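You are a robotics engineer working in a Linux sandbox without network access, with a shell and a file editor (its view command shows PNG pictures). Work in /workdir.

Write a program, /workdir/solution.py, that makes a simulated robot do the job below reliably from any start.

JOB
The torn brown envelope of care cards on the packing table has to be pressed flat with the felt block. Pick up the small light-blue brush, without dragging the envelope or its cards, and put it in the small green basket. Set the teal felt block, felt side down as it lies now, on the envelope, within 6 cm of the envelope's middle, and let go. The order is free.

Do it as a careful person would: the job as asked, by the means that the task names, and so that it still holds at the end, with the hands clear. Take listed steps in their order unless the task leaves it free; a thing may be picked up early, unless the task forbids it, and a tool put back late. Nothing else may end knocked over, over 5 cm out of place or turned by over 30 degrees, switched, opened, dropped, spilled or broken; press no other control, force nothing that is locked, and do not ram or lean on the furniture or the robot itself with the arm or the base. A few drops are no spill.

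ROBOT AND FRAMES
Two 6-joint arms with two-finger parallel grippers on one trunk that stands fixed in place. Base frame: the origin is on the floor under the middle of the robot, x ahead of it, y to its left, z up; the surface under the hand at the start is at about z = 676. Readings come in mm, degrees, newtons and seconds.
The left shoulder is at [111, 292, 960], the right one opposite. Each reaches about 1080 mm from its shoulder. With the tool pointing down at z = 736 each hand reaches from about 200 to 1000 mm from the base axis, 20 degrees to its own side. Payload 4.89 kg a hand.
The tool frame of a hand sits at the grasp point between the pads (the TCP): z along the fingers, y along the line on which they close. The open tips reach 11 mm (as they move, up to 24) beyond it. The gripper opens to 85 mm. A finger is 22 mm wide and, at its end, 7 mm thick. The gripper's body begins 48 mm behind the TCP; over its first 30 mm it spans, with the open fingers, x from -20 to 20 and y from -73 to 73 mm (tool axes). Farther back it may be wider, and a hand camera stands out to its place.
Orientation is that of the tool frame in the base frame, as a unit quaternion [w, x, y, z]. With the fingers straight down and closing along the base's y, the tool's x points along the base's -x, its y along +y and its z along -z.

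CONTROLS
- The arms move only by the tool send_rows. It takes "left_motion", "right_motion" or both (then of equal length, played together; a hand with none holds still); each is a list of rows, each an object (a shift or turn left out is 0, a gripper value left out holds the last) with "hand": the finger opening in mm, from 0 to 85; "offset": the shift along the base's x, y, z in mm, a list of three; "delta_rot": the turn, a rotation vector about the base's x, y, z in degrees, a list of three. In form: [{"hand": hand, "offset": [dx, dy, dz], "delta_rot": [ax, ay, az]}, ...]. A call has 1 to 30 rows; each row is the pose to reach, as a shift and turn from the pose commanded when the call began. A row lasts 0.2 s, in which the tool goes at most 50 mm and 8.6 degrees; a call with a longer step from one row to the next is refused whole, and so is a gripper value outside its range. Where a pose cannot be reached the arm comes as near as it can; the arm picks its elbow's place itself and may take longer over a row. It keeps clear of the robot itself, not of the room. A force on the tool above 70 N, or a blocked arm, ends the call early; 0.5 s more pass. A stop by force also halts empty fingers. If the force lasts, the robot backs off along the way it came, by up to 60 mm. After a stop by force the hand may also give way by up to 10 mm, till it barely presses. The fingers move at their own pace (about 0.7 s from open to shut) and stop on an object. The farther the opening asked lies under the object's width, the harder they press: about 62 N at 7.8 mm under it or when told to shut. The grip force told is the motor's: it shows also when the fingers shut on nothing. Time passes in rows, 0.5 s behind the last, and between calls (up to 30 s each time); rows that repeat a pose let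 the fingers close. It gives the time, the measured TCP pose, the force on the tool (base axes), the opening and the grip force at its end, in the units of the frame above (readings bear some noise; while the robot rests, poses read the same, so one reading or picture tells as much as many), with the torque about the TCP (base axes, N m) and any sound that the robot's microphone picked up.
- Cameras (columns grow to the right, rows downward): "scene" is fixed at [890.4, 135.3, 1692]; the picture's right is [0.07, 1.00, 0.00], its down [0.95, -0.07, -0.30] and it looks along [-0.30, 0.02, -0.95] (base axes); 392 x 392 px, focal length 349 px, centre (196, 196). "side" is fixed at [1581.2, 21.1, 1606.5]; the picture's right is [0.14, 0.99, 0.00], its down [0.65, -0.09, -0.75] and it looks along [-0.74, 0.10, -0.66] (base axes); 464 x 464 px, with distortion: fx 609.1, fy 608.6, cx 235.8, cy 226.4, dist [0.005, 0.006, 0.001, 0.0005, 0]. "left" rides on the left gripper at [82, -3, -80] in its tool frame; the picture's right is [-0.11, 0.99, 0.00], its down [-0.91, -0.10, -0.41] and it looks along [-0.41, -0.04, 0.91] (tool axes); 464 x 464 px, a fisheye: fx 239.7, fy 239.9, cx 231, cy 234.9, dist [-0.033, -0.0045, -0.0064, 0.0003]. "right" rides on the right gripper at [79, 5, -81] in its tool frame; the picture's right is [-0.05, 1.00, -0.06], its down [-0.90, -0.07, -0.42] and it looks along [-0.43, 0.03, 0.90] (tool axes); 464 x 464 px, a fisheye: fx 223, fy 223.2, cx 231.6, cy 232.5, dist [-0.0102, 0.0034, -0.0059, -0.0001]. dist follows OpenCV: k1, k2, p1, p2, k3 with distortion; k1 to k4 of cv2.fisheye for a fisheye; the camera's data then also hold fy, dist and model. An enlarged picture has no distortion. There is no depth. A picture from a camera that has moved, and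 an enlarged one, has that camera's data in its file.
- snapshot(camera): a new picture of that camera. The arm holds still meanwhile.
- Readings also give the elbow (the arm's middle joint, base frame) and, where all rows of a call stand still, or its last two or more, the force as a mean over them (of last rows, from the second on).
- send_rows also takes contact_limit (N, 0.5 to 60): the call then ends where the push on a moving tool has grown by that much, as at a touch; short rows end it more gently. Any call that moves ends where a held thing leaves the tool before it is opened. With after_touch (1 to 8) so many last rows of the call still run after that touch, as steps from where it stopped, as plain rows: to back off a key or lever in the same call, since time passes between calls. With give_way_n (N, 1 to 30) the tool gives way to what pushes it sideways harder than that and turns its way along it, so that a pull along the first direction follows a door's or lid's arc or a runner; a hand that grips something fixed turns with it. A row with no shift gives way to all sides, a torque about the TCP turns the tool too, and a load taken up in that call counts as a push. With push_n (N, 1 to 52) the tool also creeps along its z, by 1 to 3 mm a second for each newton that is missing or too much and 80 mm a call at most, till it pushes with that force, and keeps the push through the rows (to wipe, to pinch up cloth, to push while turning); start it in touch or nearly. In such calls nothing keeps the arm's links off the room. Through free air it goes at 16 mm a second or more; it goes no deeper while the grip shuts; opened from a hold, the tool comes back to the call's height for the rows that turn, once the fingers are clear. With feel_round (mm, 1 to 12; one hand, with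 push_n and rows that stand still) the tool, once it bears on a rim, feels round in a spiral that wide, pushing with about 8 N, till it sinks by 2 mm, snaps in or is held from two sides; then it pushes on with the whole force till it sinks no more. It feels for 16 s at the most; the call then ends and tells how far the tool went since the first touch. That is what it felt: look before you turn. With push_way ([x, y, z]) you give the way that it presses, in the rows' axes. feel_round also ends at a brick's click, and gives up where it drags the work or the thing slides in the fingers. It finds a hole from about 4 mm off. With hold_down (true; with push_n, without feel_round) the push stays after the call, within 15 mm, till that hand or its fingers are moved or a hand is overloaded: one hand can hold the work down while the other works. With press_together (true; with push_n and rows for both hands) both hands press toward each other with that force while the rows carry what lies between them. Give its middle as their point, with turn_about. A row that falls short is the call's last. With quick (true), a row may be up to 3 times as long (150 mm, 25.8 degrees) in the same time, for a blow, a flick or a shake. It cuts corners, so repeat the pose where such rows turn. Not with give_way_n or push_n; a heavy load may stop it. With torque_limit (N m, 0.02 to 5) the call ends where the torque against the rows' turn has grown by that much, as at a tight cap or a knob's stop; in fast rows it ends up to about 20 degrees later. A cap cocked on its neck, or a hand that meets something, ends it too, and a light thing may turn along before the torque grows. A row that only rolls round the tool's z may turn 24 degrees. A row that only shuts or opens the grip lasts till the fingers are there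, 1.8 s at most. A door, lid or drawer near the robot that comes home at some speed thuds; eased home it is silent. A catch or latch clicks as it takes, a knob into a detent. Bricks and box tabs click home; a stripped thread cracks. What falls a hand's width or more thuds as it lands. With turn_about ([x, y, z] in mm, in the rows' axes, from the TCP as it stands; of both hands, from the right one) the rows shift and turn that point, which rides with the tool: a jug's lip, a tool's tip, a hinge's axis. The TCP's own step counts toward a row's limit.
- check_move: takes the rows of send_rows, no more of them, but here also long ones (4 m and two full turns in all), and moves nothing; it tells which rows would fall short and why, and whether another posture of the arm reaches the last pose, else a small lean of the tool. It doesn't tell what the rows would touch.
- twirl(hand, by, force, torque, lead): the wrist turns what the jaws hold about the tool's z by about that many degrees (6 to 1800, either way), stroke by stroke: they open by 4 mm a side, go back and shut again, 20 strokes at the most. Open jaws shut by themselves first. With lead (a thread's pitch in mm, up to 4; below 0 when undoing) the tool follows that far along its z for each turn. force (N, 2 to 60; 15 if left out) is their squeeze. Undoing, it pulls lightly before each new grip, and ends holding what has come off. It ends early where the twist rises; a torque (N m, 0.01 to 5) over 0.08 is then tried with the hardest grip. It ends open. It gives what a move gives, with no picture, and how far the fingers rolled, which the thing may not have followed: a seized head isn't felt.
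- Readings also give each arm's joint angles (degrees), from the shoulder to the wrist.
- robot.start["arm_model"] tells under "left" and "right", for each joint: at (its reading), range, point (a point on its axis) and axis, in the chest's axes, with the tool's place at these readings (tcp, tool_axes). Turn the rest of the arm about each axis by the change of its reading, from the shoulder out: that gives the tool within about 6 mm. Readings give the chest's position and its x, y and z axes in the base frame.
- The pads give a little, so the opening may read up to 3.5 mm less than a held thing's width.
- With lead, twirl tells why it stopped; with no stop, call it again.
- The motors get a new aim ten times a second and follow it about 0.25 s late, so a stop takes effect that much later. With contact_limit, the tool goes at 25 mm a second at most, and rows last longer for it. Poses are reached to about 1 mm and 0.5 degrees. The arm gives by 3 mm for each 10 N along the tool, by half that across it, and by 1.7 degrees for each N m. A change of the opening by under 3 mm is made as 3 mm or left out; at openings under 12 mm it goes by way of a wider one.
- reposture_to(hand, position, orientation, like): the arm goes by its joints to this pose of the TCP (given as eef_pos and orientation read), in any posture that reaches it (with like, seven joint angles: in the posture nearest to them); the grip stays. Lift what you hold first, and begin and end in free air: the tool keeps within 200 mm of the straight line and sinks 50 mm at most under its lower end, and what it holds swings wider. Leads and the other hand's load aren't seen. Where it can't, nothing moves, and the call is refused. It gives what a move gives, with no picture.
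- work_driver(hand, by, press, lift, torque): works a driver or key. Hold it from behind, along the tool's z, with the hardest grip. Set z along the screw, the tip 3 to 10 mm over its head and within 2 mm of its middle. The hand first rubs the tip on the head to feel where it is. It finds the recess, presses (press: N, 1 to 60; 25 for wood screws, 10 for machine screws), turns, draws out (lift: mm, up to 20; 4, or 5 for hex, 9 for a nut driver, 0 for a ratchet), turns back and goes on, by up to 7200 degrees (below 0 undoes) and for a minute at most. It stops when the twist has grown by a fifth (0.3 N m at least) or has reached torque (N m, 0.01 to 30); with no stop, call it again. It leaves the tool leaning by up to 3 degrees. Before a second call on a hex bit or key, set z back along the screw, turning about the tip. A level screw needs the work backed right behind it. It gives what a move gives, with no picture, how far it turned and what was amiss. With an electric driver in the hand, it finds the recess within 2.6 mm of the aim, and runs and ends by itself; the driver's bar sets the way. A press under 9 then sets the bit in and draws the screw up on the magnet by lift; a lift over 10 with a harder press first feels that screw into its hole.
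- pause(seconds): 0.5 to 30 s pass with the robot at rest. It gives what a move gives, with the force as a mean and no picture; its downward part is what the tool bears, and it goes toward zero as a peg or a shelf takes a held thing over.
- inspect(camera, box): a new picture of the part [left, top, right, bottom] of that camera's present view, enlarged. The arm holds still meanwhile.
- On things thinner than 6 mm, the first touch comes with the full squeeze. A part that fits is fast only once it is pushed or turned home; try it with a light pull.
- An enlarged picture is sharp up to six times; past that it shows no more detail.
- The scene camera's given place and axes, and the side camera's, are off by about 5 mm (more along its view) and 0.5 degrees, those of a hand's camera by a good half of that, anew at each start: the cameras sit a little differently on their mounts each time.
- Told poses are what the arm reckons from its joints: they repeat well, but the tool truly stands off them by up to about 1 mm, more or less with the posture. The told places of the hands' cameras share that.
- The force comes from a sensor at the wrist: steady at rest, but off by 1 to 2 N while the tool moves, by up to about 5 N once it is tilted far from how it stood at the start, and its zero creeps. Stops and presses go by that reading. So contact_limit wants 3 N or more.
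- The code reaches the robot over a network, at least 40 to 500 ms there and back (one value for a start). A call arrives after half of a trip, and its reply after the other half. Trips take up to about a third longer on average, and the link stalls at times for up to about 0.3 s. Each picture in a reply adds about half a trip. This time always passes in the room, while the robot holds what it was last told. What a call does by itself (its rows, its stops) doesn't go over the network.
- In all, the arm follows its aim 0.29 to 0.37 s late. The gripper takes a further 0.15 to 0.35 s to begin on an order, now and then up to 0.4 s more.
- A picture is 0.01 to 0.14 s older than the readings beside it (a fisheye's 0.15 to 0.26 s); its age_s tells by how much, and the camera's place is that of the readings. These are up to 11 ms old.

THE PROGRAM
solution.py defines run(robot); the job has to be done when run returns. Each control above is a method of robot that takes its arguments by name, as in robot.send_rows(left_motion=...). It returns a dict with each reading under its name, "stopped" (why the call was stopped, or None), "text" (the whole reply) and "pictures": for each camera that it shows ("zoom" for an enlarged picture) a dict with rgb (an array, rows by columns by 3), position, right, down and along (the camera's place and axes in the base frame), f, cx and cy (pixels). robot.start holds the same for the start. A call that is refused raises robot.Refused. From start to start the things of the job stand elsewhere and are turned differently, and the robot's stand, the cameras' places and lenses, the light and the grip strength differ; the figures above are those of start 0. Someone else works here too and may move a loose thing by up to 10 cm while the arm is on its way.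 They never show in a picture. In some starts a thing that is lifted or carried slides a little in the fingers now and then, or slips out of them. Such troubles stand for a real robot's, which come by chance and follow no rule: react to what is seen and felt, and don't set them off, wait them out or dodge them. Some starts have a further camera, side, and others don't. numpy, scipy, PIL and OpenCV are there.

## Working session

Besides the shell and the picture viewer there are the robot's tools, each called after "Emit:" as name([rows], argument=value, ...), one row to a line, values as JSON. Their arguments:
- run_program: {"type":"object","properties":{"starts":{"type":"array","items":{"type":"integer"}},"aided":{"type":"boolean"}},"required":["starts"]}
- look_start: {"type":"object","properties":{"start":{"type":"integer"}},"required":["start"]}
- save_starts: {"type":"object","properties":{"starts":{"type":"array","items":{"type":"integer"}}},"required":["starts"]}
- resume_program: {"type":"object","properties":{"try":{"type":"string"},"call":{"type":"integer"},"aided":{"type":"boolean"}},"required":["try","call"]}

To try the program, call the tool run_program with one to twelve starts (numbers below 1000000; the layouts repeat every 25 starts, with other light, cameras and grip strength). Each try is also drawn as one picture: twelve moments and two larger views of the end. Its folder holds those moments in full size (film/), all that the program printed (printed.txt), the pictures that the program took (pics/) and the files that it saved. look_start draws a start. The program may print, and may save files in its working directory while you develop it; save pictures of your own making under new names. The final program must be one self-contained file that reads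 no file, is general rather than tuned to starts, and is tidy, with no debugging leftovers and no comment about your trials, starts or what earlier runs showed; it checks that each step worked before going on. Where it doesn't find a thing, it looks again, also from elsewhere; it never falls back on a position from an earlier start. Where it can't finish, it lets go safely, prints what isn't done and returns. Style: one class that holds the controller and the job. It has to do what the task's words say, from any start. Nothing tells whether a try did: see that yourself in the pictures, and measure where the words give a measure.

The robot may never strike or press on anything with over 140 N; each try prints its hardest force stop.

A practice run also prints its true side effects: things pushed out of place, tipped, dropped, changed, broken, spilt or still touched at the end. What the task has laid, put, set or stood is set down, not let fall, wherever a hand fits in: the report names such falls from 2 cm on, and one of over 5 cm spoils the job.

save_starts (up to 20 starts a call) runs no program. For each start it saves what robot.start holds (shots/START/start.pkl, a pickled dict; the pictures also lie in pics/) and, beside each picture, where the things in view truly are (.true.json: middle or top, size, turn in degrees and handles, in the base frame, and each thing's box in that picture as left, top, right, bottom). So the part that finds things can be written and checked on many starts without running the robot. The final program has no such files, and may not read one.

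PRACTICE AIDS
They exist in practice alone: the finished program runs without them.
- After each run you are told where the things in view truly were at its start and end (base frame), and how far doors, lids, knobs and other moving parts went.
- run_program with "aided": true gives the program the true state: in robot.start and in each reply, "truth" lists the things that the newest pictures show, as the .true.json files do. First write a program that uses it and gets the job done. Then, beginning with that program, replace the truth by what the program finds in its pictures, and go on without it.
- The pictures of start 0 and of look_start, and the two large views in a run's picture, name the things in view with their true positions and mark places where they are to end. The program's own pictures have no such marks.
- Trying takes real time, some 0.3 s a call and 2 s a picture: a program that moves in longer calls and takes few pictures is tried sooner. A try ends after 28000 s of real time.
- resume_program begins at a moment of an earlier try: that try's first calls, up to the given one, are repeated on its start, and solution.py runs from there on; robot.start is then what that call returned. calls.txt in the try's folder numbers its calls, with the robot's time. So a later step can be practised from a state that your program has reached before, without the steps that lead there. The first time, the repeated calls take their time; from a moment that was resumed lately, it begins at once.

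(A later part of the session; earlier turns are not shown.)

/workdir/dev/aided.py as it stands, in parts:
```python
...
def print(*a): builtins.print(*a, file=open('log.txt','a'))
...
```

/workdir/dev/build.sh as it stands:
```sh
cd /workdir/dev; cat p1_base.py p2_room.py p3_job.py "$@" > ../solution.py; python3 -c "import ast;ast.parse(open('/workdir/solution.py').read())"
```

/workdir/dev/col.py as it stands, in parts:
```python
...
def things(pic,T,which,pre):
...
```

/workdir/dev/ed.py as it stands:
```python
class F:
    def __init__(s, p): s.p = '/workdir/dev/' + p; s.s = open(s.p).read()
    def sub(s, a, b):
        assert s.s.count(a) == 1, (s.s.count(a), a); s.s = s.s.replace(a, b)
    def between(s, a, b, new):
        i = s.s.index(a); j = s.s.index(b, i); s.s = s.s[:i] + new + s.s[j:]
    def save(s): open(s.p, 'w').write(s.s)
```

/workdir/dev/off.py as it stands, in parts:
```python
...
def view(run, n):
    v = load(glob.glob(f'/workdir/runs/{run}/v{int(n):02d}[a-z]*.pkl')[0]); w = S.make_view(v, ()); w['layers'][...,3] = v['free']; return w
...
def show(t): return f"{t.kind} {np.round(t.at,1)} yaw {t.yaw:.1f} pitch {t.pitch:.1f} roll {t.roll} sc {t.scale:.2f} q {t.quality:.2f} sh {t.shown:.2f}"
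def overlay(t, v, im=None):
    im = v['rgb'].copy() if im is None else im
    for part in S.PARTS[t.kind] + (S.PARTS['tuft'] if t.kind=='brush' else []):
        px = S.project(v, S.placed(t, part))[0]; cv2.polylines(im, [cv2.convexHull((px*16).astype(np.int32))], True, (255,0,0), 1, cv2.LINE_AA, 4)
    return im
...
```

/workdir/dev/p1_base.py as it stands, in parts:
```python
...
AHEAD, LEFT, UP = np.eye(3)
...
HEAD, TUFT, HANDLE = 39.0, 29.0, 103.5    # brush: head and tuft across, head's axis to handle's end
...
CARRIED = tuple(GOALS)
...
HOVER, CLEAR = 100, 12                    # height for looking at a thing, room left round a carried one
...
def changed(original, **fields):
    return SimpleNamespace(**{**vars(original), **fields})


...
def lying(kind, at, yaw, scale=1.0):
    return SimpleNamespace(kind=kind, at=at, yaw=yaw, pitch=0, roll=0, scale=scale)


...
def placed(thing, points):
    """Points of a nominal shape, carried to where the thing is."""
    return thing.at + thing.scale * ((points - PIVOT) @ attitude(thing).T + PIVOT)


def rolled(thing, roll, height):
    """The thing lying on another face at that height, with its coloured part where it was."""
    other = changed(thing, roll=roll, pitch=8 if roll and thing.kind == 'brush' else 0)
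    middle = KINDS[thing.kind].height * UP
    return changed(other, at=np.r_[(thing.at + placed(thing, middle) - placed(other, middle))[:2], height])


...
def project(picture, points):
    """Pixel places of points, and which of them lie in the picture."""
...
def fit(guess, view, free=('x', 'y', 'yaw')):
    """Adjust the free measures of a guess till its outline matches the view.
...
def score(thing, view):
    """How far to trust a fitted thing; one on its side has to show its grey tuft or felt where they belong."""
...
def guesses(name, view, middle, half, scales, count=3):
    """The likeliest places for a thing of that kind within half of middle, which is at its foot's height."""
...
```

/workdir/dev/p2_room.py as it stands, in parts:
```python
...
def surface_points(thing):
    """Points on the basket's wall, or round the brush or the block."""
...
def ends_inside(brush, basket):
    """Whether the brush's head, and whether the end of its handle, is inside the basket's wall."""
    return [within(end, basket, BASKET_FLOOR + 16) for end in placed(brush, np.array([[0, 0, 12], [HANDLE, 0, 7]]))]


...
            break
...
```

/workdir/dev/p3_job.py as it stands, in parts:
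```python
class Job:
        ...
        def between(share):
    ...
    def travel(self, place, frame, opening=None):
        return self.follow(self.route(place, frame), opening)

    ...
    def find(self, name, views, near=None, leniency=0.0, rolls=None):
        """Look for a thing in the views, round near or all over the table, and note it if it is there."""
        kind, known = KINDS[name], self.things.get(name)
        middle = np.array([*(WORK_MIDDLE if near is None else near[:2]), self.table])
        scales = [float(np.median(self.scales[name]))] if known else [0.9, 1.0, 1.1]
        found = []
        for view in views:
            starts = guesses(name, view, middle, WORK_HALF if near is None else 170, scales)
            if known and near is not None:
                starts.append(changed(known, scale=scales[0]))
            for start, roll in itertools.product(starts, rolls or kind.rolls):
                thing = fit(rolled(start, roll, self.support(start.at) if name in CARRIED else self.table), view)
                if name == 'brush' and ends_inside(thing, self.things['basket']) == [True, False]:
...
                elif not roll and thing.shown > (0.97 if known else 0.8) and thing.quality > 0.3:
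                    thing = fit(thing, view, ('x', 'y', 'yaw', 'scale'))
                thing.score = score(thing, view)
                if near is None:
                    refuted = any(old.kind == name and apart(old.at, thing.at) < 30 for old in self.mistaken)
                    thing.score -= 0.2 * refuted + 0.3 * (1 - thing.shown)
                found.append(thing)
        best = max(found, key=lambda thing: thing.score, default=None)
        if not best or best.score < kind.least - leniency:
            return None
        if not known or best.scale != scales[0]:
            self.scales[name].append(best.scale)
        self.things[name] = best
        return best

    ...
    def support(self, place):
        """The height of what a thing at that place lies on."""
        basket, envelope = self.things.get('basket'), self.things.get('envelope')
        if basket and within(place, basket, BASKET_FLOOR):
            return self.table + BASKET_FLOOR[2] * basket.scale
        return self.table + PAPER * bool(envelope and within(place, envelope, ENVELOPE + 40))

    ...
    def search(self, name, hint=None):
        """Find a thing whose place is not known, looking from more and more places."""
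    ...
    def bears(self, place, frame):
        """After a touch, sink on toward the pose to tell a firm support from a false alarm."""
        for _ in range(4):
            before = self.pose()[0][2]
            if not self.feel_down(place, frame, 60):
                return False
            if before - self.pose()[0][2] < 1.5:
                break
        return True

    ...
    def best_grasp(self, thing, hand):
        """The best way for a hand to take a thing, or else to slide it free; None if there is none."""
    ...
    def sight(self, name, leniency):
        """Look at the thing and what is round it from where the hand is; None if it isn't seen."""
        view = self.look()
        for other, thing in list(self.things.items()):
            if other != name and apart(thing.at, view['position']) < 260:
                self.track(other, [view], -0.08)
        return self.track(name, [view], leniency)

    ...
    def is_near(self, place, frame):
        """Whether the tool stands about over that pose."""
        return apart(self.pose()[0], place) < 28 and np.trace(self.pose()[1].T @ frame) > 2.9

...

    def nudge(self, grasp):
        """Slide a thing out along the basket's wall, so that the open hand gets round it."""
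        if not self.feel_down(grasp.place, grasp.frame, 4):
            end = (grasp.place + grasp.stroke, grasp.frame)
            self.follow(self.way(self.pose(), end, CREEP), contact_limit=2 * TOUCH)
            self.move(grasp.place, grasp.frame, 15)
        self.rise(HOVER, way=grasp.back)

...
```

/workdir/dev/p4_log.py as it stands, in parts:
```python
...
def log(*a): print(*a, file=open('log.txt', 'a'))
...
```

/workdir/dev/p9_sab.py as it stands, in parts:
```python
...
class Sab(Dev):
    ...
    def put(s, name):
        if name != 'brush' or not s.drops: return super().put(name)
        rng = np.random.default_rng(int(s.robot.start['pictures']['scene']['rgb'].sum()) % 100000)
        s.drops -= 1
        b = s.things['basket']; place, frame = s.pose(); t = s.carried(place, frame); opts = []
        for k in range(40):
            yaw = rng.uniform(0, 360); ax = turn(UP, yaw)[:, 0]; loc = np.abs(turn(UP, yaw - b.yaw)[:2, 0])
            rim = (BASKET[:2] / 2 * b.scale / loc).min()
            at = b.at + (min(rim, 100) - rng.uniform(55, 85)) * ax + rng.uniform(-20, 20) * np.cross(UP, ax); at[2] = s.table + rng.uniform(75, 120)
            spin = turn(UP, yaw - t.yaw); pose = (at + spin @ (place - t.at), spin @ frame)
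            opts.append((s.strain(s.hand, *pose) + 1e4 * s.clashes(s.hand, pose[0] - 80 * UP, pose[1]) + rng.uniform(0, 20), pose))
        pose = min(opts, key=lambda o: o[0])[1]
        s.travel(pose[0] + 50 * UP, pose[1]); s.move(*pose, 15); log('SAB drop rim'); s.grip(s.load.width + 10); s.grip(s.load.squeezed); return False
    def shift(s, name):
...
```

```bash
cd /workdir/dev; cat > e.py <<'E'
from ed import F
f=F('p2_room.py')
f.s=f.s.rstrip('\n')+'''


def propped(brush, basket):
    """The brush, head in the basket, with its handle lowered from above till it lies on the wall."""
    wall, handle = cKDTree(surface_points(basket)), np.linspace((35, -5, 8.5), (HANDLE, -1, 7), 18)
    for pitch in range(-60, 1, 2):
        if wall.query(placed(changed(brush, pitch=pitch), handle))[0].min() < 5:
            break
    return changed(brush, pitch=pitch)


'''
f.save()
f=F('p3_job.py')
f.sub("""                    thing = fit(changed(thing, pitch=-28), view, ('x', 'y', 'yaw', 'pitch'))
""","""                    for _ in range(3):
                        thing = fit(propped(thing, self.things['basket']), view)
""")
f.between("        for _ in range(4):\n            thing = self.sight(name, 0.1)","    def nudge(",'''        for _ in range(3):
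            thing = self.sight(name, 0.1)
            if not thing:
                self.mistaken.append(self.things[name])
                self.search(name, self.things[name].at)
                return None
            grasp = self.best_grasp(thing, self.hand)
            if not grasp or self.is_near(grasp.place, grasp.frame):
                break
            if not self.travel(grasp.place + HOVER * UP, grasp.frame):
                return None
        return grasp

''')
f.save()
E
python3 e.py; sh build.sh p4_log.py p9_sab.py; cat > t.py <<'E'
from off import *
import p1_base
exec(open('p2_room.py').read(), p1_base.__dict__)
ims=[]
for run,ns,sc in (('025_start411',(11,12,13),1.02),('025_start409',(11,12,15,36),1.12),('025_start406',(11,12,13),1.08),('025_start401',(11,12,13,15),.93),('025_start404',(11,12,13),1.04),('025_start410',(11,12,13),.98)):
    L=open(f'/workdir/runs/{run}/log.txt').read(); L=L[:L.index('> take',L.index('SAB drop'))]
    m=list(re.finditer(r"find basket .* basket \[(.*?)\] yaw (\S+) roll (\S+) sc (\S+)",L))[-1]; b=S.lying('basket',np.array(eval(m[1])),float(m[2]),float(m[4])); b.at[2]=float(re.search(r'touch_table None table (\S+)',L)[1])
    for n in ns:
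        v=view(run,n);R=[]
        for g in S.guesses('brush',v,b.at,170,[sc]):
            for roll in (0,180,100,-100):
                t=S.fit(S.rolled(g,roll,b.at[2]+4.5),v)
                if S.ends_inside(t,b)==[True,False]:
                    for _ in range(3): t=S.fit(S.propped(t,b),v)
                R.append((S.score(t,v),t))
        s,t=max(R,key=lambda x:x[0]);print(run[-3:],n,round(s,2),show(t))
        im=overlay(t,v); c=np.clip(S.project(v,t.at)[0].astype(int),170,464-170); im=cv2.resize(im[c[1]-170:c[1]+170,c[0]-170:c[0]+170],(280,280)); cv2.putText(im,f'{run[-3:]} {n}',(4,14),0,.5,(255,255,0),1); ims.append(im)
save(ims,5)
E
python3 t.py
```

```text
411 11 0.44 brush [ 631.3 -121.   750.8] yaw 205.0 pitch 0.0 roll 0 sc 1.02 q 0.44 sh 1.00
411 12 0.69 brush [ 521.  -157.2  750.8] yaw 9.4 pitch -44.0 roll 0 sc 1.02 q 0.69 sh 1.00
411 13 0.7 brush [ 524.9 -155.8  750.8] yaw 9.3 pitch -46.0 roll 0 sc 1.02 q 0.70 sh 1.00
409 11 0.66 brush [ 583.1 -242.   774.9] yaw 322.9 pitch -38.0 roll 0 sc 1.12 q 0.66 sh 1.00
409 12 0.43 brush [ 581.9 -271.6  774.9] yaw 330.2 pitch -36.0 roll 100 sc 1.12 q 0.48 sh 1.00
409 15 0.69 brush [ 578.9 -242.5  774.9] yaw 324.3 pitch -36.0 roll 0 sc 1.12 q 0.69 sh 1.00
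409 36 0.74 brush [ 583.7 -243.6  774.9] yaw 323.8 pitch -38.0 roll 0 sc 1.12 q 0.74 sh 1.00
406 11 0.71 brush [542.  -62.8 757.3] yaw 195.8 pitch -40.0 roll 0 sc 1.08 q 0.71 sh 1.00
406 12 0.61 brush [542.9 -64.8 757.3] yaw 194.9 pitch -38.0 roll 0 sc 1.08 q 0.61 sh 1.00
406 13 0.62 brush [546.3 -62.3 757.3] yaw 194.5 pitch -36.0 roll 0 sc 1.08 q 0.62 sh 1.00
401 11 0.6 brush [ 580.  -118.5  701.3] yaw 251.5 pitch -34.0 roll 100 sc 0.93 q 0.65 sh 1.00
401 12 0.63 brush [ 579.1 -118.9  701.3] yaw 250.8 pitch -36.0 roll 100 sc 0.93 q 0.68 sh 1.00
401 13 0.6 brush [ 579.5 -118.8  701.3] yaw 250.6 pitch -34.0 roll 100 sc 0.93 q 0.65 sh 1.00
401 15 0.36 brush [ 609.9 -101.5  701.3] yaw 241.7 pitch -32.0 roll 0 sc 0.93 q 0.36 sh 1.00
404 11 0.79 brush [ 590.1 -151.7  768.9] yaw 249.7 pitch -38.0 roll 0 sc 1.04 q 0.79 sh 1.00
404 12 0.78 brush [ 587.1 -152.7  768.9] yaw 250.1 pitch -38.0 roll 0 sc 1.04 q 0.78 sh 1.00
404 13 0.49 brush [ 588.1 -152.8  768.9] yaw 249.2 pitch -38.0 roll 0 sc 1.04 q 0.51 sh 0.93
410 11 0.63 brush [ 555.7 -205.5  687. ] yaw 246.8 pitch -30.0 roll 100 sc 0.98 q 0.68 sh 1.00
410 12 0.6 brush [ 555.9 -205.2  687. ] yaw 246.8 pitch -30.0 roll 100 sc 0.98 q 0.65 sh 1.00
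410 13 0.56 brush [ 558.  -207.3  687. ] yaw 246.7 pitch -30.0 roll 100 sc 0.98 q 0.61 sh 1.00
```

View /workdir/dev/pics/mv.png

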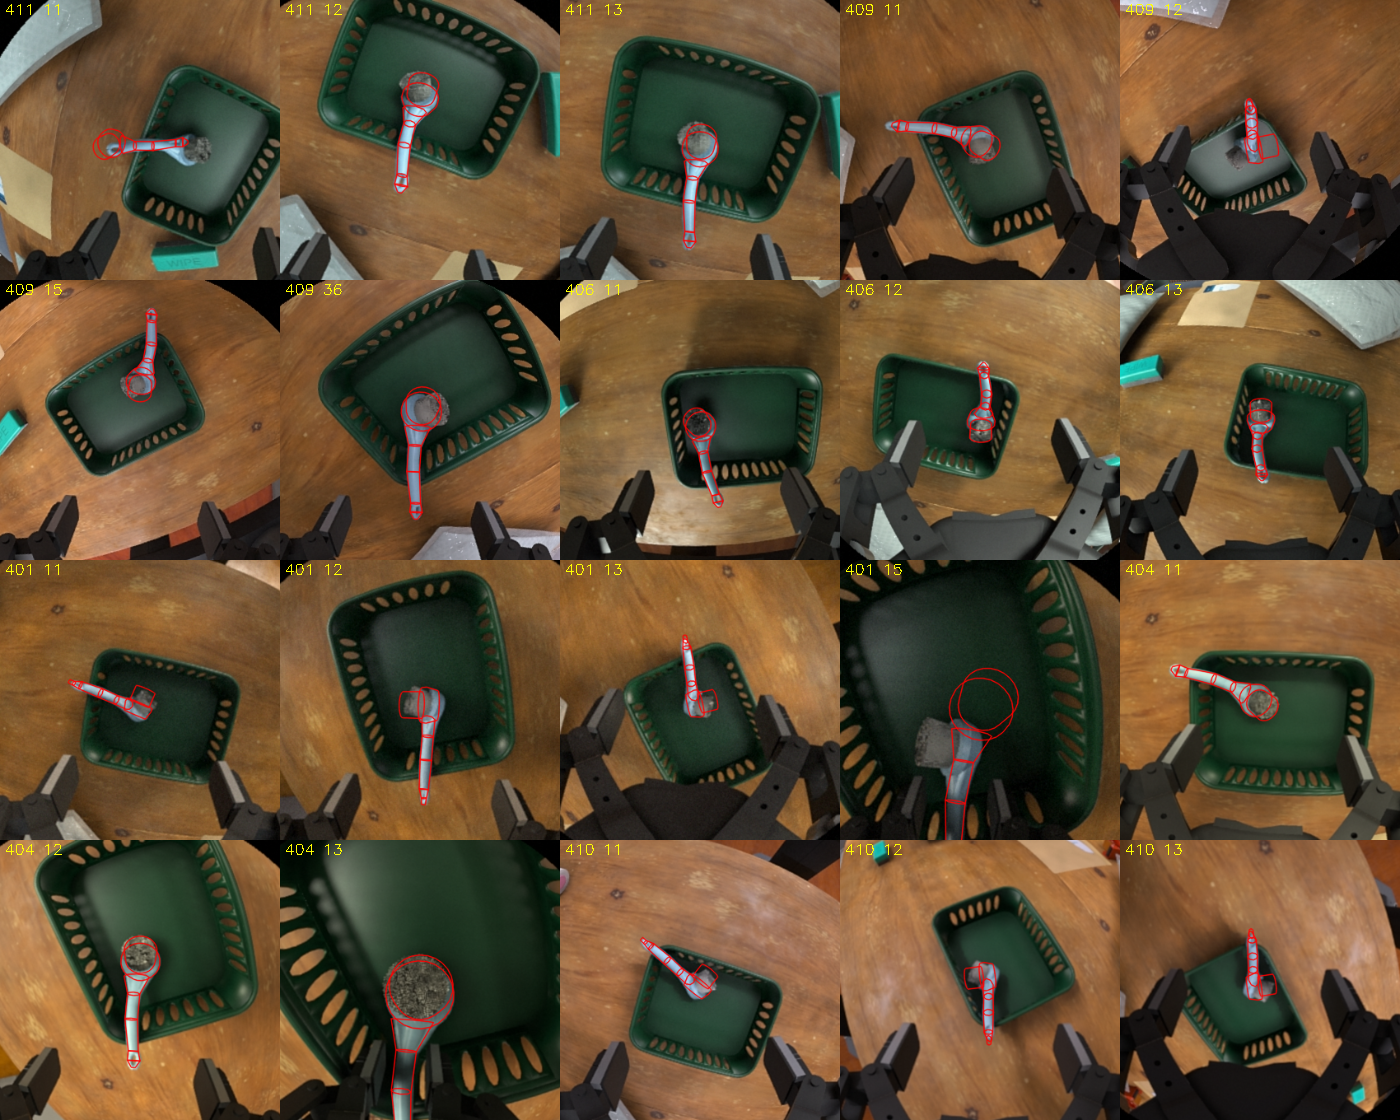

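```bash
cd /workdir/dev; cat > e.py <<'E'
from ed import F
f=F('p3_job.py')
f.sub("""            for start, roll in itertools.product(starts, rolls or kind.rolls):
                thing = fit(rolled(start, roll, self.support(start.at) if name in CARRIED else self.table), view)
""","""            starts = [rolled(start, roll, self.support(start.at) if name in CARRIED else self.table)
                      for start in starts for roll in rolls or kind.rolls]
            if known and known.pitch < 0:
                starts.append(changed(known, scale=scales[0]))
            for start in starts:
                thing = fit(start, view)
""")
f.sub("elif not roll and thing.shown","elif not thing.roll and thing.shown")
f.save()
E
python3 e.py; sh build.sh p4_log.py p9_sab.py; sed -n '/    def find(self/,/    def track/p' p3_job.py
```

```text
    def find(self, name, views, near=None, leniency=0.0, rolls=None):
        """Look for a thing in the views, round near or all over the table, and note it if it is there."""
        kind, known = KINDS[name], self.things.get(name)
        middle = np.array([*(WORK_MIDDLE if near is None else near[:2]), self.table])
        scales = [float(np.median(self.scales[name]))] if known else [0.9, 1.0, 1.1]
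        found = []
        for view in views:
            starts = guesses(name, view, middle, WORK_HALF if near is None else 170, scales)
            if known and near is not None:
                starts.append(changed(known, scale=scales[0]))
            starts = [rolled(start, roll, self.support(start.at) if name in CARRIED else self.table)
                      for start in starts for roll in rolls or kind.rolls]
            if known and known.pitch < 0:
                starts.append(changed(known, scale=scales[0]))
            for start in starts:
                thing = fit(start, view)
                if name == 'brush' and ends_inside(thing, self.things['basket']) == [True, False]:
                    for _ in range(3):
                        thing = fit(propped(thing, self.things['basket']), view)
                elif not thing.roll and thing.shown > (0.97 if known else 0.8) and thing.quality > 0.3:
                    thing = fit(thing, view, ('x', 'y', 'yaw', 'scale'))
                thing.score = score(thing, view)
                if near is None:
                    refuted = any(old.kind == name and apart(old.at, thing.at) < 30 for old in self.mistaken)
                    thing.score -= 0.2 * refuted + 0.3 * (1 - thing.shown)
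                found.append(thing)
        best = max(found, key=lambda thing: thing.score, default=None)
        if not best or best.score < kind.least - leniency:
            return None
        if not known or best.scale != scales[0]:
            self.scales[name].append(best.scale)
        self.things[name] = best
        return best

    def track(self, name, views, leniency=0.0):
```

Emit:
run_program(starts=[400,402,404,406,409,411])

```text
start 400: the program ran to its end; ended at 112 s after 42 calls; force stops 0; side effects: block lies mostly off the cloth; picture: runs/026_start400/film.png
truly, at the start (base frame, mm): small blue brush middle [940.0, 125.0, 694.0], turned 21.0 degrees; small green basket top [594.0, -54.0, 680.0], turned 92.0 degrees; teal felt block middle [494.0, 358.0, 692.0], turned -68.0 degrees; torn brown envelope middle [890.0, 172.0, 678.0]; bare quilted pillow middle [712.0, 546.0, 722.0]; small green basket middle [594.0, -54.0, 703.0], turned 92.0 degrees
truly, at the end (base frame, mm): small blue brush middle [588.0, -60.0, 693.0], turned -113.0 degrees; small green basket top [595.0, -54.0, 680.0], turned 92.0 degrees; teal felt block middle [494.0, 358.0, 692.0], turned -68.0 degrees; torn brown envelope middle [890.0, 172.0, 678.0]; lint roller middle [428.0, -507.0, 698.0], turned 32.0 degrees; clear tape roll middle [644.0, -490.0, 698.0], turned 60.0 degrees
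truly, parts that move: tape roller turns from 0 (shut) to 360 (open) degrees: -0 at the start, -0 to -0 on the way, -0 at the end; tape drum turns from 0 (shut) to 360 (open) degrees: -0 at the start, -0 to -0 on the way, -0 at the end
The brush slipped out of the fingers.
{'brush'}

start 402: the program ran to its end; ended at 129 s after 43 calls; force stops 0; side effects: block lies mostly off the cloth; picture: runs/026_start402/film.png
truly, at the start (base frame, mm): small blue brush middle [954.0, 106.0, 714.0], turned 23.0 degrees; small green basket top [603.0, -85.0, 701.0], turned 93.0 degrees; teal felt block middle [450.0, 72.0, 713.0], turned 0.0 degrees; torn brown envelope middle [902.0, 154.0, 698.0]; bare quilted pillow middle [710.0, 533.0, 744.0]; small green basket middle [603.0, -85.0, 724.0], turned 93.0 degrees; care card middle [917.0, 167.0, 699.0], its own corners [[996.0, 130.0, 698.0], [979.0, 229.0, 698.0], [839.0, 204.0, 698.0], [856.0, 106.0, 697.0]], 100% lying open; care card middle [923.0, 169.0, 698.0], its own corners [[1001.0, 130.0, 698.0], [986.0, 229.0, 697.0], [845.0, 208.0, 697.0], [860.0, 109.0, 697.0]], 100% lying open; care card middle [925.0, 171.0, 698.0], its own corners [[1001.0, 129.0, 696.0], [991.0, 229.0, 696.0], [849.0, 214.0, 696.0], [860.0, 114.0, 696.0]], 100% lying open; lint roller middle [467.0, -481.0, 722.0], turned 72.0 degrees; clear tape roll middle [639.0, -534.0, 718.0], turned 45.0 degrees; quilted pillow middle [1068.0, -253.0, 746.0]
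truly, at the end (base frame, mm): small blue brush middle [608.0, -84.0, 718.0], turned -63.0 degrees; small green basket top [603.0, -85.0, 701.0], turned 93.0 degrees; teal felt block middle [450.0, 72.0, 713.0], turned 0.0 degrees; torn brown envelope middle [901.0, 154.0, 698.0]; lint roller middle [467.0, -481.0, 722.0], turned 72.0 degrees
truly, parts that move: tape roller turns from 0 (shut) to 360 (open) degrees: -0 at the start, -0 to -0 on the way, -0 at the end; tape drum turns from 0 (shut) to 360 (open) degrees: -0 at the start, -0 to -0 on the way, -0 at the end
The brush slipped out of the fingers.
{'brush'}

start 404: the program ran to its end; ended at 80 s after 28 calls; force stops 0; side effects: block lies mostly off the cloth; small blue brush was let fall 4 cm into its place; picture: runs/026_start404/film.png
truly, at the start (base frame, mm): small blue brush middle [996.0, 84.0, 784.0], turned 22.0 degrees; small green basket top [612.0, -122.0, 770.0], turned 93.0 degrees; teal felt block middle [484.0, 207.0, 782.0], turned -111.0 degrees; torn brown envelope middle [940.0, 137.0, 767.0]; small green basket middle [612.0, -122.0, 796.0], turned 93.0 degrees; bare quilted pillow middle [733.0, 553.0, 817.0]
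truly, at the end (base frame, mm): small blue brush middle [568.0, -176.0, 818.0], turned -105.0 degrees; small green basket top [612.0, -123.0, 770.0], turned 93.0 degrees; teal felt block middle [484.0, 207.0, 782.0], turned -111.0 degrees; torn brown envelope middle [940.0, 137.0, 767.0]; lint roller middle [398.0, -574.0, 792.0], turned 95.0 degrees
truly, parts that move: tape roller turns from 0 (shut) to 360 (open) degrees: 0 at the start, 0 to 0 on the way, 0 at the end; tape drum turns from 0 (shut) to 360 (open) degrees: 0 at the start, 0 to 0 on the way, 0 at the end
The brush slipped out of the fingers.
Trouble with the brush: the brush is out of reach
Trouble with the brush: the brush is out of reach
Trouble with the brush: the brush is out of reach
set()

start 406: the program ran to its end; ended at 253 s after 69 calls; force stops 0; side effects: block lies mostly off the cloth; picture: runs/026_start406/film.png
truly, at the start (base frame, mm): small blue brush middle [921.0, 74.0, 772.0], turned 23.0 degrees; small green basket top [544.0, -131.0, 758.0], turned 93.0 degrees; teal felt block middle [584.0, 200.0, 772.0], turned 111.0 degrees; torn brown envelope middle [864.0, 125.0, 755.0]; small green basket middle [544.0, -131.0, 782.0], turned 93.0 degrees; bare quilted pillow middle [659.0, 533.0, 804.0]
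truly, at the end (base frame, mm): small blue brush middle [537.0, -129.0, 770.0], turned 108.0 degrees; small green basket top [539.0, -130.0, 758.0], turned 95.0 degrees; teal felt block middle [584.0, 200.0, 772.0], turned 111.0 degrees; torn brown envelope middle [864.0, 125.0, 755.0]; small green basket middle [539.0, -130.0, 782.0], turned 95.0 degrees; bare quilted pillow middle [659.0, 533.0, 804.0]
truly, parts that move: tape roller turns from 0 (shut) to 360 (open) degrees: 0 at the start, 0 to 0 on the way, 0 at the end; tape drum turns from 0 (shut) to 360 (open) degrees: 0 at the start, 0 to 0 on the way, 0 at the end
The brush slipped out of the fingers.
The brush slipped out of the fingers.
{'brush'}

start 409: the program ran to its end; ended at 141 s after 44 calls; force stops 0; side effects: block lies mostly off the cloth; picture: runs/026_start409/film.png
truly, at the start (base frame, mm): small blue brush middle [957.0, -8.0, 791.0], turned 21.0 degrees; small green basket top [565.0, -207.0, 775.0], turned 91.0 degrees; teal felt block middle [644.0, 33.0, 788.0], turned -83.0 degrees; torn brown envelope middle [901.0, 46.0, 772.0]; small green basket middle [565.0, -207.0, 801.0], turned 91.0 degrees
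truly, at the end (base frame, mm): small blue brush middle [601.0, -203.0, 789.0], turned -96.0 degrees; small green basket top [566.0, -208.0, 775.0], turned 91.0 degrees; teal felt block middle [644.0, 33.0, 788.0], turned -83.0 degrees; torn brown envelope middle [901.0, 46.0, 773.0]; small green basket middle [566.0, -208.0, 801.0], turned 91.0 degrees; bare quilted pillow middle [703.0, 471.0, 824.0]
truly, parts that move: tape roller turns from 0 (shut) to 360 (open) degrees: -0 at the start, -0 to -0 on the way, -0 at the end; tape drum turns from 0 (shut) to 360 (open) degrees: -0 at the start, -0 to -0 on the way, -0 at the end
The brush slipped out of the fingers.
{'brush'}

start 411: the program ran to its end; ended at 264 s after 91 calls; force stops 0; side effects: block lies mostly off the cloth; picture: runs/026_start411/film.png
truly, at the start (base frame, mm): small blue brush middle [896.0, 33.0, 765.0], turned 20.0 degrees; small green basket top [509.0, -155.0, 752.0], turned 90.0 degrees; teal felt block middle [464.0, 4.0, 766.0], turned -143.0 degrees; torn brown envelope middle [843.0, 87.0, 749.0]; small green basket middle [509.0, -155.0, 776.0], turned 90.0 degrees; bare quilted pillow middle [655.0, 506.0, 799.0]
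truly, at the end (base frame, mm): small blue brush middle [504.0, -155.0, 763.0], turned 122.0 degrees; small green basket top [509.0, -155.0, 752.0], turned 90.0 degrees; teal felt block middle [464.0, 4.0, 766.0], turned -143.0 degrees; torn brown envelope middle [843.0, 87.0, 749.0]; small green basket middle [509.0, -155.0, 776.0], turned 90.0 degrees; bare quilted pillow middle [655.0, 506.0, 799.0]
truly, parts that move: tape roller turns from 0 (shut) to 360 (open) degrees: 0 at the start, 0 to 0 on the way, 0 at the end; tape drum turns from 0 (shut) to 360 (open) degrees: 0 at the start, 0 to 0 on the way, 0 at the end
The brush slipped out of the fingers.
The brush slipped out of the fingers.
{'brush'}
```

```bash
cd /workdir/dev; python3 sm.py 026
```

```text
400  cal0.53 [l c13 z19 L5 T-90] *droprim br100 br100 br100 [l c16 z18 L0 T0] droop12 low0.9 br100 qb 0.74
402  cal0.61 [l c19 z20 L10 T90] *droprim [l c44 z15 L10 T0] low6.6 qb 0.71
404  cal0.69 [l c33 z20 L20 T120] *droprim qb 0.73
406  cal0.52 [l c15 z21 L5 T105] *droprim SEARCHbrush TAKEFAIL br100 br100 br100 [l c45 z66 L30 T180] SLIP br-100 br-100 br-100 [l c66 z70 L25 T180] low-9.8 qb 0.51
409  cal0.63 [l c36 z22 L20 T120] *droprim br100 br100 br100 [r c43 z64 L20 T180] low4.2 br-100 qb 0.57
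411  cal0.54 [l c13 z21 L5 T90] *droprim br-100 br-100 [l c9 z26 L0 T0] droop59 droop19 low3.5 SEARCHbrush LOOK_OVER br100 br100 br100 br100 [l c51 z64 L15 T0] SLIP [r c57 z17 L25 T-180] low15.6 br-100 qb 0.61
```

```bash
cd /workdir/dev; sh build.sh; awk 'length>120' ../solution.py; grep -c "Dev\|pickle\|Sab\|truth" ../solution.py; md5sum ../solution.py; sed -n '/^def holds/,/^def nudges/p;/^def within/,/^class Job/p' ../solution.py
```

```text
0
20ff400d9138797fbaa47618424c7346  ../solution.py
def holds(thing):
    """Ways to close the fingers on a thing, each with a cost.

    low is the height of the pads' lowest corner, spare the opening over the width, and twist
    the turn of the hand against the thing.
    """
    if thing.kind == 'block':
        lows = {26: 0} if thing.roll else {6: 0, 20: 25}
        ways = [(PIVOT, BLOCK[1], low, flip, cost) for low, cost in lows.items() for flip in (0, 180)]
    elif thing.pitch < -12:
        # A brush that leans on the basket's rim is taken by its handle, wherever there is room.
        spots = [np.array([x, -5, 8.5]) for x in range(32, 90, 8)]
        ways = [(spot, 12, (placed(thing, spot) - thing.at)[2] / thing.scale - 13, flip, 0.3 * abs(spot[0] - 40))
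                for spot in spots for flip in (0, 180)]
    elif not thing.roll:
        # By the tuft, best with one pad toward the handle, which then cannot swing down.
        ways = [(PIVOT, TUFT, 19.5, twist, np.interp(abs(twist), (0, 90, 180), (35, 0, 20)))
                for twist in range(-180, 180, 15)]
    elif thing.roll == 180:
        ways = [(PIVOT, HEAD - 1, 7, flip + skew, 0.4 * abs(skew) + 15 * (not flip))
                for flip in (0, 180) for skew in range(-40, 41, 10)]
    else:
        ways = [(PIVOT, HEAD - 1, 7, flip, 15 * (not flip)) for flip in (0, 180)]
        ways += [(32 * UP, TUFT, 4, twist, 30) for twist in (90, -90)]
    return [SimpleNamespace(spot=placed(thing, spot), width=width * thing.scale, low=low * thing.scale, spare=spare,
                            twist=twist, stroke=None, cost=cost + (30 - spare) / 2)
            for spot, width, low, twist, cost in ways for spare in (30, 14)]


def nudges(thing):
def within(points, thing, size):
    """Whether, seen from above, all points lie in a rectangle of that nominal size on the thing."""
    local = (np.atleast_2d(points) - thing.at) @ turn(UP, thing.yaw)
    return bool((np.abs(local[:, :2]) < thing.scale * size[:2] / 2).all())


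def ends_inside(brush, basket):
    """Whether the brush's head, and whether the end of its handle, is inside the basket's wall."""
    return [within(end, basket, BASKET_FLOOR + 16) for end in placed(brush, np.array([[0, 0, 12], [HANDLE, 0, 7]]))]


def propped(brush, basket):
    """The brush, head in the basket, with its handle lowered from above till it lies on the wall."""
    wall, handle = cKDTree(surface_points(basket)), np.linspace((35, -5, 8.5), (HANDLE, -1, 7), 18)
    for pitch in range(-60, 1, 2):
        if wall.query(placed(changed(brush, pitch=pitch), handle))[0].min() < 5:
            break
    return changed(brush, pitch=pitch)


class Job:
```

Emit:
run_program(starts=[412,413,414,415,416,417,418,419,420,421,422,423])

```text
start 412: the program ran to its end; ended at 125 s after 49 calls; force stops 0; side effects: none; picture: runs/027_start412/film.png
truly, at the start (base frame, mm): small blue brush middle [926.0, 235.0, 788.0], turned 26.0 degrees; small green basket top [556.0, 0.0, 773.0], turned 97.0 degrees; teal felt block middle [683.0, 369.0, 788.0], turned 81.0 degrees; torn brown envelope middle [866.0, 283.0, 770.0]; small green basket middle [556.0, 0.0, 798.0], turned 97.0 degrees; bare quilted pillow middle [629.0, 686.0, 821.0]; care card middle [883.0, 299.0, 771.0], its own corners [[972.0, 264.0, 770.0], [946.0, 371.0, 770.0], [794.0, 334.0, 770.0], [820.0, 227.0, 769.0]], 100% lying open; care card middle [889.0, 301.0, 771.0], its own corners [[977.0, 264.0, 770.0], [954.0, 371.0, 769.0], [801.0, 339.0, 769.0], [824.0, 231.0, 769.0]], 100% lying open; care card middle [891.0, 304.0, 770.0], its own corners [[978.0, 263.0, 768.0], [959.0, 371.0, 768.0], [805.0, 345.0, 768.0], [823.0, 237.0, 768.0]], 100% lying open
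truly, at the end (base frame, mm): small blue brush middle [556.0, -12.0, 793.0], turned -65.0 degrees; small green basket top [556.0, 0.0, 773.0], turned 97.0 degrees; teal felt block middle [874.0, 286.0, 791.0], turned 70.0 degrees; torn brown envelope middle [866.0, 283.0, 769.0]; lint roller middle [457.0, -525.0, 793.0], turned 144.0 degrees
truly, parts that move: tape roller turns from 0 (shut) to 360 (open) degrees: 0 at the start, 0 to 0 on the way, 0 at the end; tape drum turns from 0 (shut) to 360 (open) degrees: 0 at the start, 0 to 0 on the way, 0 at the end
Done: the brush in the basket.
Done: the felt block on the envelope.

start 413: the program ran to its end; ended at 165 s after 62 calls; force stops 0; side effects: none; picture: runs/027_start413/film.png
truly, at the start (base frame, mm): small blue brush middle [926.0, -96.0, 779.0], turned 13.0 degrees; small green basket top [518.0, -237.0, 765.0], turned 83.0 degrees; teal felt block middle [386.0, 204.0, 779.0], turned -172.0 degrees; torn brown envelope middle [879.0, -35.0, 762.0]; small green basket middle [518.0, -237.0, 790.0], turned 83.0 degrees; quilted pillow middle [985.0, -500.0, 815.0]
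truly, at the end (base frame, mm): small blue brush middle [525.0, -225.0, 784.0], turned 50.0 degrees; small green basket top [518.0, -237.0, 765.0], turned 83.0 degrees; teal felt block middle [887.0, -39.0, 783.0], turned 70.0 degrees; torn brown envelope middle [879.0, -35.0, 762.0]; small green basket middle [518.0, -237.0, 790.0], turned 83.0 degrees; bare quilted pillow middle [743.0, 405.0, 812.0]
truly, parts that move: tape roller turns from 0 (shut) to 360 (open) degrees: 0 at the start, 0 to 0 on the way, 0 at the end; tape drum turns from 0 (shut) to 360 (open) degrees: 0 at the start, 0 to 0 on the way, 0 at the end
The block slipped out of the fingers.
Done: the brush in the basket.
Done: the felt block on the envelope.

start 414: the program ran to its end; ended at 119 s after 47 calls; force stops 0; side effects: none; picture: runs/027_start414/film.png
truly, at the start (base frame, mm): small blue brush middle [947.0, 106.0, 785.0], turned 21.0 degrees; small green basket top [555.0, -90.0, 771.0], turned 91.0 degrees; teal felt block middle [376.0, 206.0, 785.0], turned -116.0 degrees; torn brown envelope middle [892.0, 161.0, 768.0]; small green basket middle [555.0, -90.0, 796.0], turned 91.0 degrees; bare quilted pillow middle [696.0, 585.0, 819.0]
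truly, at the end (base frame, mm): small blue brush middle [560.0, -99.0, 789.0], turned -61.0 degrees; small green basket top [555.0, -90.0, 771.0], turned 91.0 degrees; teal felt block middle [899.0, 163.0, 788.0], turned -102.0 degrees; torn brown envelope middle [892.0, 161.0, 767.0]
truly, parts that move: tape roller turns from 0 (shut) to 360 (open) degrees: 0 at the start, 0 to 0 on the way, 0 at the end; tape drum turns from 0 (shut) to 360 (open) degrees: 0 at the start, 0 to 0 on the way, 0 at the end
Done: the brush in the basket.
Done: the felt block on the envelope.

start 415: the program ran to its end; ended at 216 s after 103 calls; force stops 0; side effects: none; picture: runs/027_start415/film.png
truly, at the start (base frame, mm): small blue brush middle [1031.0, -50.0, 776.0], turned 17.0 degrees; small green basket top [631.0, -221.0, 763.0], turned 88.0 degrees; teal felt block middle [536.0, 120.0, 777.0], turned 174.0 degrees; torn brown envelope middle [980.0, 7.0, 759.0]; small green basket middle [631.0, -221.0, 788.0], turned 88.0 degrees
truly, at the end (base frame, mm): small blue brush middle [631.0, -215.0, 780.0], turned 87.0 degrees; small green basket top [631.0, -221.0, 763.0], turned 88.0 degrees; teal felt block middle [987.0, 1.0, 782.0], turned 45.0 degrees; torn brown envelope middle [979.0, 6.0, 759.0]; small green basket middle [631.0, -221.0, 788.0], turned 88.0 degrees
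truly, parts that move: tape roller turns from 0 (shut) to 360 (open) degrees: 0 at the start, 0 to 0 on the way, 0 at the end; tape drum turns from 0 (shut) to 360 (open) degrees: 0 at the start, 0 to 0 on the way, 0 at the end
The block slipped out of the fingers.
The block slipped out of the fingers.
The block slipped out of the fingers.
Done: the brush in the basket.
Done: the felt block on the envelope.

start 416: the program ran to its end; ended at 107 s after 47 calls; force stops 0; side effects: none; picture: runs/027_start416/film.png
truly, at the start (base frame, mm): small blue brush middle [935.0, -109.0, 759.0], turned 17.0 degrees; small green basket top [542.0, -273.0, 745.0], turned 87.0 degrees; teal felt block middle [617.0, -75.0, 757.0], turned -143.0 degrees; torn brown envelope middle [885.0, -53.0, 742.0]; small green basket middle [542.0, -273.0, 769.0], turned 87.0 degrees; bare quilted pillow middle [725.0, 372.0, 792.0]
truly, at the end (base frame, mm): small blue brush middle [548.0, -265.0, 763.0], turned 56.0 degrees; small green basket top [542.0, -273.0, 745.0], turned 87.0 degrees; teal felt block middle [893.0, -56.0, 761.0], turned -152.0 degrees; torn brown envelope middle [885.0, -53.0, 742.0]; small green basket middle [542.0, -273.0, 769.0], turned 87.0 degrees; bare quilted pillow middle [725.0, 372.0, 792.0]
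truly, parts that move: tape roller turns from 0 (shut) to 360 (open) degrees: -0 at the start, -0 to -0 on the way, -0 at the end; tape drum turns from 0 (shut) to 360 (open) degrees: -0 at the start, -0 to -0 on the way, -0 at the end
Done: the brush in the basket.
Done: the felt block on the envelope.

start 417: the program ran to its end; ended at 133 s after 61 calls; force stops 0; side effects: none; picture: runs/027_start417/film.png
truly, at the start (base frame, mm): small blue brush middle [944.0, -151.0, 793.0], turned 14.0 degrees; small green basket top [529.0, -302.0, 780.0], turned 84.0 degrees; teal felt block middle [671.0, 1.0, 793.0], turned -93.0 degrees; torn brown envelope middle [895.0, -90.0, 777.0]; small green basket middle [529.0, -302.0, 805.0], turned 84.0 degrees; bare quilted pillow middle [748.0, 357.0, 828.0]
truly, at the end (base frame, mm): small blue brush middle [538.0, -303.0, 798.0], turned 42.0 degrees; small green basket top [529.0, -302.0, 780.0], turned 84.0 degrees; teal felt block middle [901.0, -97.0, 795.0], turned -137.0 degrees; torn brown envelope middle [895.0, -90.0, 776.0]; small green basket middle [529.0, -302.0, 805.0], turned 84.0 degrees; bare quilted pillow middle [748.0, 357.0, 828.0]
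truly, parts that move: tape roller turns from 0 (shut) to 360 (open) degrees: 0 at the start, 0 to 0 on the way, 0 at the end; tape drum turns from 0 (shut) to 360 (open) degrees: 0 at the start, 0 to 0 on the way, 0 at the end
The block slipped out of the fingers.
Done: the brush in the basket.
Done: the felt block on the envelope.

start 418: the program ran to its end; ended at 121 s after 47 calls; force stops 0; side effects: none; picture: runs/027_start418/film.png
truly, at the start (base frame, mm): small blue brush middle [950.0, -121.0, 782.0], turned 14.0 degrees; small green basket top [538.0, -271.0, 768.0], turned 84.0 degrees; teal felt block middle [459.0, -32.0, 780.0], turned -131.0 degrees; torn brown envelope middle [901.0, -60.0, 765.0]; small green basket middle [538.0, -271.0, 794.0], turned 84.0 degrees
truly, at the end (base frame, mm): small blue brush middle [541.0, -261.0, 786.0], turned 54.0 degrees; small green basket top [538.0, -271.0, 768.0], turned 84.0 degrees; teal felt block middle [906.0, -67.0, 784.0], turned -138.0 degrees; torn brown envelope middle [901.0, -60.0, 765.0]; small green basket middle [538.0, -271.0, 794.0], turned 84.0 degrees; bare quilted pillow middle [755.0, 384.0, 816.0]
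truly, parts that move: tape roller turns from 0 (shut) to 360 (open) degrees: 0 at the start, 0 to 0 on the way, 0 at the end; tape drum turns from 0 (shut) to 360 (open) degrees: 0 at the start, 0 to 0 on the way, 0 at the end
Done: the brush in the basket.
Done: the felt block on the envelope.

start 419: the program ran to its end; ended at 138 s after 61 calls; force stops 0; side effects: none; picture: runs/027_start419/film.png
truly, at the start (base frame, mm): small blue brush middle [879.0, 123.0, 711.0], turned 24.0 degrees; small green basket top [532.0, -77.0, 699.0], turned 94.0 degrees; teal felt block middle [286.0, 272.0, 711.0], turned 46.0 degrees; torn brown envelope middle [825.0, 170.0, 697.0]; small green basket middle [532.0, -77.0, 722.0], turned 94.0 degrees; bare quilted pillow middle [624.0, 546.0, 743.0]; lint roller middle [357.0, -502.0, 719.0], turned 61.0 degrees; clear tape roll middle [624.0, -517.0, 717.0], turned 114.0 degrees
truly, at the end (base frame, mm): small blue brush middle [531.0, -90.0, 715.0], turned -69.0 degrees; small green basket top [531.0, -77.0, 699.0], turned 94.0 degrees; teal felt block middle [831.0, 176.0, 714.0], turned 50.0 degrees; torn brown envelope middle [825.0, 170.0, 696.0]; lint roller middle [357.0, -502.0, 719.0], turned 61.0 degrees; bare quilted pillow middle [624.0, 546.0, 743.0]; clear tape roll middle [624.0, -517.0, 717.0], turned 114.0 degrees
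truly, parts that move: tape roller turns from 0 (shut) to 360 (open) degrees: -0 at the start, -0 to -0 on the way, 0 at the end; tape drum turns from 0 (shut) to 360 (open) degrees: -0 at the start, -0 to -0 on the way, 0 at the end
The block slipped out of the fingers.
Done: the brush in the basket.
Done: the felt block on the envelope.

start 420: the program ran to its end; ended at 115 s after 46 calls; force stops 0; side effects: none; picture: runs/027_start420/film.png
truly, at the start (base frame, mm): small blue brush middle [901.0, 19.0, 698.0], turned 20.0 degrees; small green basket top [551.0, -154.0, 687.0], turned 91.0 degrees; teal felt block middle [335.0, 92.0, 699.0], turned 133.0 degrees; torn brown envelope middle [852.0, 68.0, 684.0]; bare quilted pillow middle [679.0, 447.0, 729.0]; small green basket middle [551.0, -154.0, 710.0], turned 91.0 degrees; care card middle [868.0, 80.0, 685.0], its own corners [[944.0, 41.0, 685.0], [930.0, 138.0, 684.0], [792.0, 120.0, 684.0], [805.0, 23.0, 683.0]], 100% lying open; care card middle [873.0, 82.0, 685.0], its own corners [[948.0, 41.0, 684.0], [938.0, 138.0, 683.0], [799.0, 123.0, 683.0], [809.0, 26.0, 683.0]], 100% lying open; care card middle [876.0, 84.0, 684.0], its own corners [[949.0, 40.0, 683.0], [942.0, 138.0, 683.0], [803.0, 129.0, 683.0], [809.0, 31.0, 683.0]], 100% lying open
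truly, at the end (base frame, mm): small blue brush middle [556.0, -164.0, 702.0], turned -58.0 degrees; small green basket top [551.0, -154.0, 687.0], turned 91.0 degrees; teal felt block middle [860.0, 75.0, 703.0], turned 152.0 degrees; torn brown envelope middle [852.0, 68.0, 684.0]; bare quilted pillow middle [679.0, 447.0, 729.0]; small green basket middle [551.0, -154.0, 710.0], turned 91.0 degrees; lint roller middle [400.0, -565.0, 705.0], turned 81.0 degrees
truly, parts that move: tape drum turns from 0 (shut) to 360 (open) degrees: 0 at the start, 0 to 0 on the way, -0 at the end; tape roller turns from 0 (shut) to 360 (open) degrees: 0 at the start, 0 to 0 on the way, -0 at the end
Done: the brush in the basket.
Done: the felt block on the envelope.

start 421: the program ran to its end; ended at 119 s after 52 calls; force stops 0; side effects: none; picture: runs/027_start421/film.png
truly, at the start (base frame, mm): small blue brush middle [962.0, 53.0, 789.0], turned 16.0 degrees; small green basket top [549.0, -117.0, 775.0], turned 87.0 degrees; teal felt block middle [359.0, 187.0, 790.0], turned -56.0 degrees; torn brown envelope middle [910.0, 113.0, 772.0]; bare quilted pillow middle [742.0, 559.0, 825.0]; small green basket middle [549.0, -117.0, 801.0], turned 87.0 degrees
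truly, at the end (base frame, mm): small blue brush middle [560.0, -126.0, 794.0], turned -63.0 degrees; small green basket top [548.0, -117.0, 775.0], turned 87.0 degrees; teal felt block middle [912.0, 115.0, 793.0], turned -149.0 degrees; torn brown envelope middle [909.0, 113.0, 772.0]; small green basket middle [548.0, -117.0, 801.0], turned 87.0 degrees
truly, parts that move: tape roller turns from 0 (shut) to 360 (open) degrees: 0 at the start, 0 to 0 on the way, 0 at the end; tape drum turns from 0 (shut) to 360 (open) degrees: 0 at the start, 0 to 0 on the way, 0 at the end
Done: the brush in the basket.
Done: the felt block on the envelope.

start 422: the program ran to its end; ended at 107 s after 46 calls; force stops 0; side effects: none; picture: runs/027_start422/film.png
truly, at the start (base frame, mm): 
truly, at the end (base frame, mm): small blue brush middle [621.0, -247.0, 688.0], turned 72.0 degrees; small green basket top [621.0, -246.0, 673.0], turned 88.0 degrees; teal felt block middle [932.0, -49.0, 689.0], turned 61.0 degrees; torn brown envelope middle [926.0, -44.0, 670.0]; small green basket middle [621.0, -246.0, 696.0], turned 88.0 degrees
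truly, parts that move: tape roller turns from 0 (shut) to 360 (open) degrees: -0 at the start, -0 to -0 on the way, -0 at the end; tape drum turns from 0 (shut) to 360 (open) degrees: -0 at the start, -0 to -0 on the way, -0 at the end
Done: the brush in the basket.
Done: the felt block on the envelope.

start 423: the program ran to its end; ended at 105 s after 47 calls; force stops 0; side effects: none; picture: runs/027_start423/film.png
truly, at the start (base frame, mm): small blue brush middle [934.0, -33.0, 682.0], turned 20.0 degrees; small green basket top [589.0, -206.0, 670.0], turned 91.0 degrees; teal felt block middle [423.0, -86.0, 681.0], turned -12.0 degrees; torn brown envelope middle [886.0, 15.0, 667.0]; small green basket middle [589.0, -206.0, 692.0], turned 91.0 degrees; bare quilted pillow middle [713.0, 388.0, 712.0]; lint roller middle [404.0, -586.0, 688.0], turned 63.0 degrees
truly, at the end (base frame, mm): small blue brush middle [592.0, -200.0, 686.0], turned 76.0 degrees; small green basket top [589.0, -206.0, 670.0], turned 91.0 degrees; teal felt block middle [896.0, 12.0, 684.0], turned 3.0 degrees; torn brown envelope middle [886.0, 15.0, 667.0]; small green basket middle [589.0, -206.0, 692.0], turned 91.0 degrees; bare quilted pillow middle [713.0, 388.0, 712.0]; lint roller middle [404.0, -586.0, 688.0], turned 63.0 degrees
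truly, parts that move: tape roller turns from 0 (shut) to 360 (open) degrees: 0 at the start, 0 to 0 on the way, 0 at the end; tape drum turns from 0 (shut) to 360 (open) degrees: 0 at the start, 0 to 0 on the way, 0 at the end
Done: the brush in the basket.
Done: the felt block on the envelope.
```

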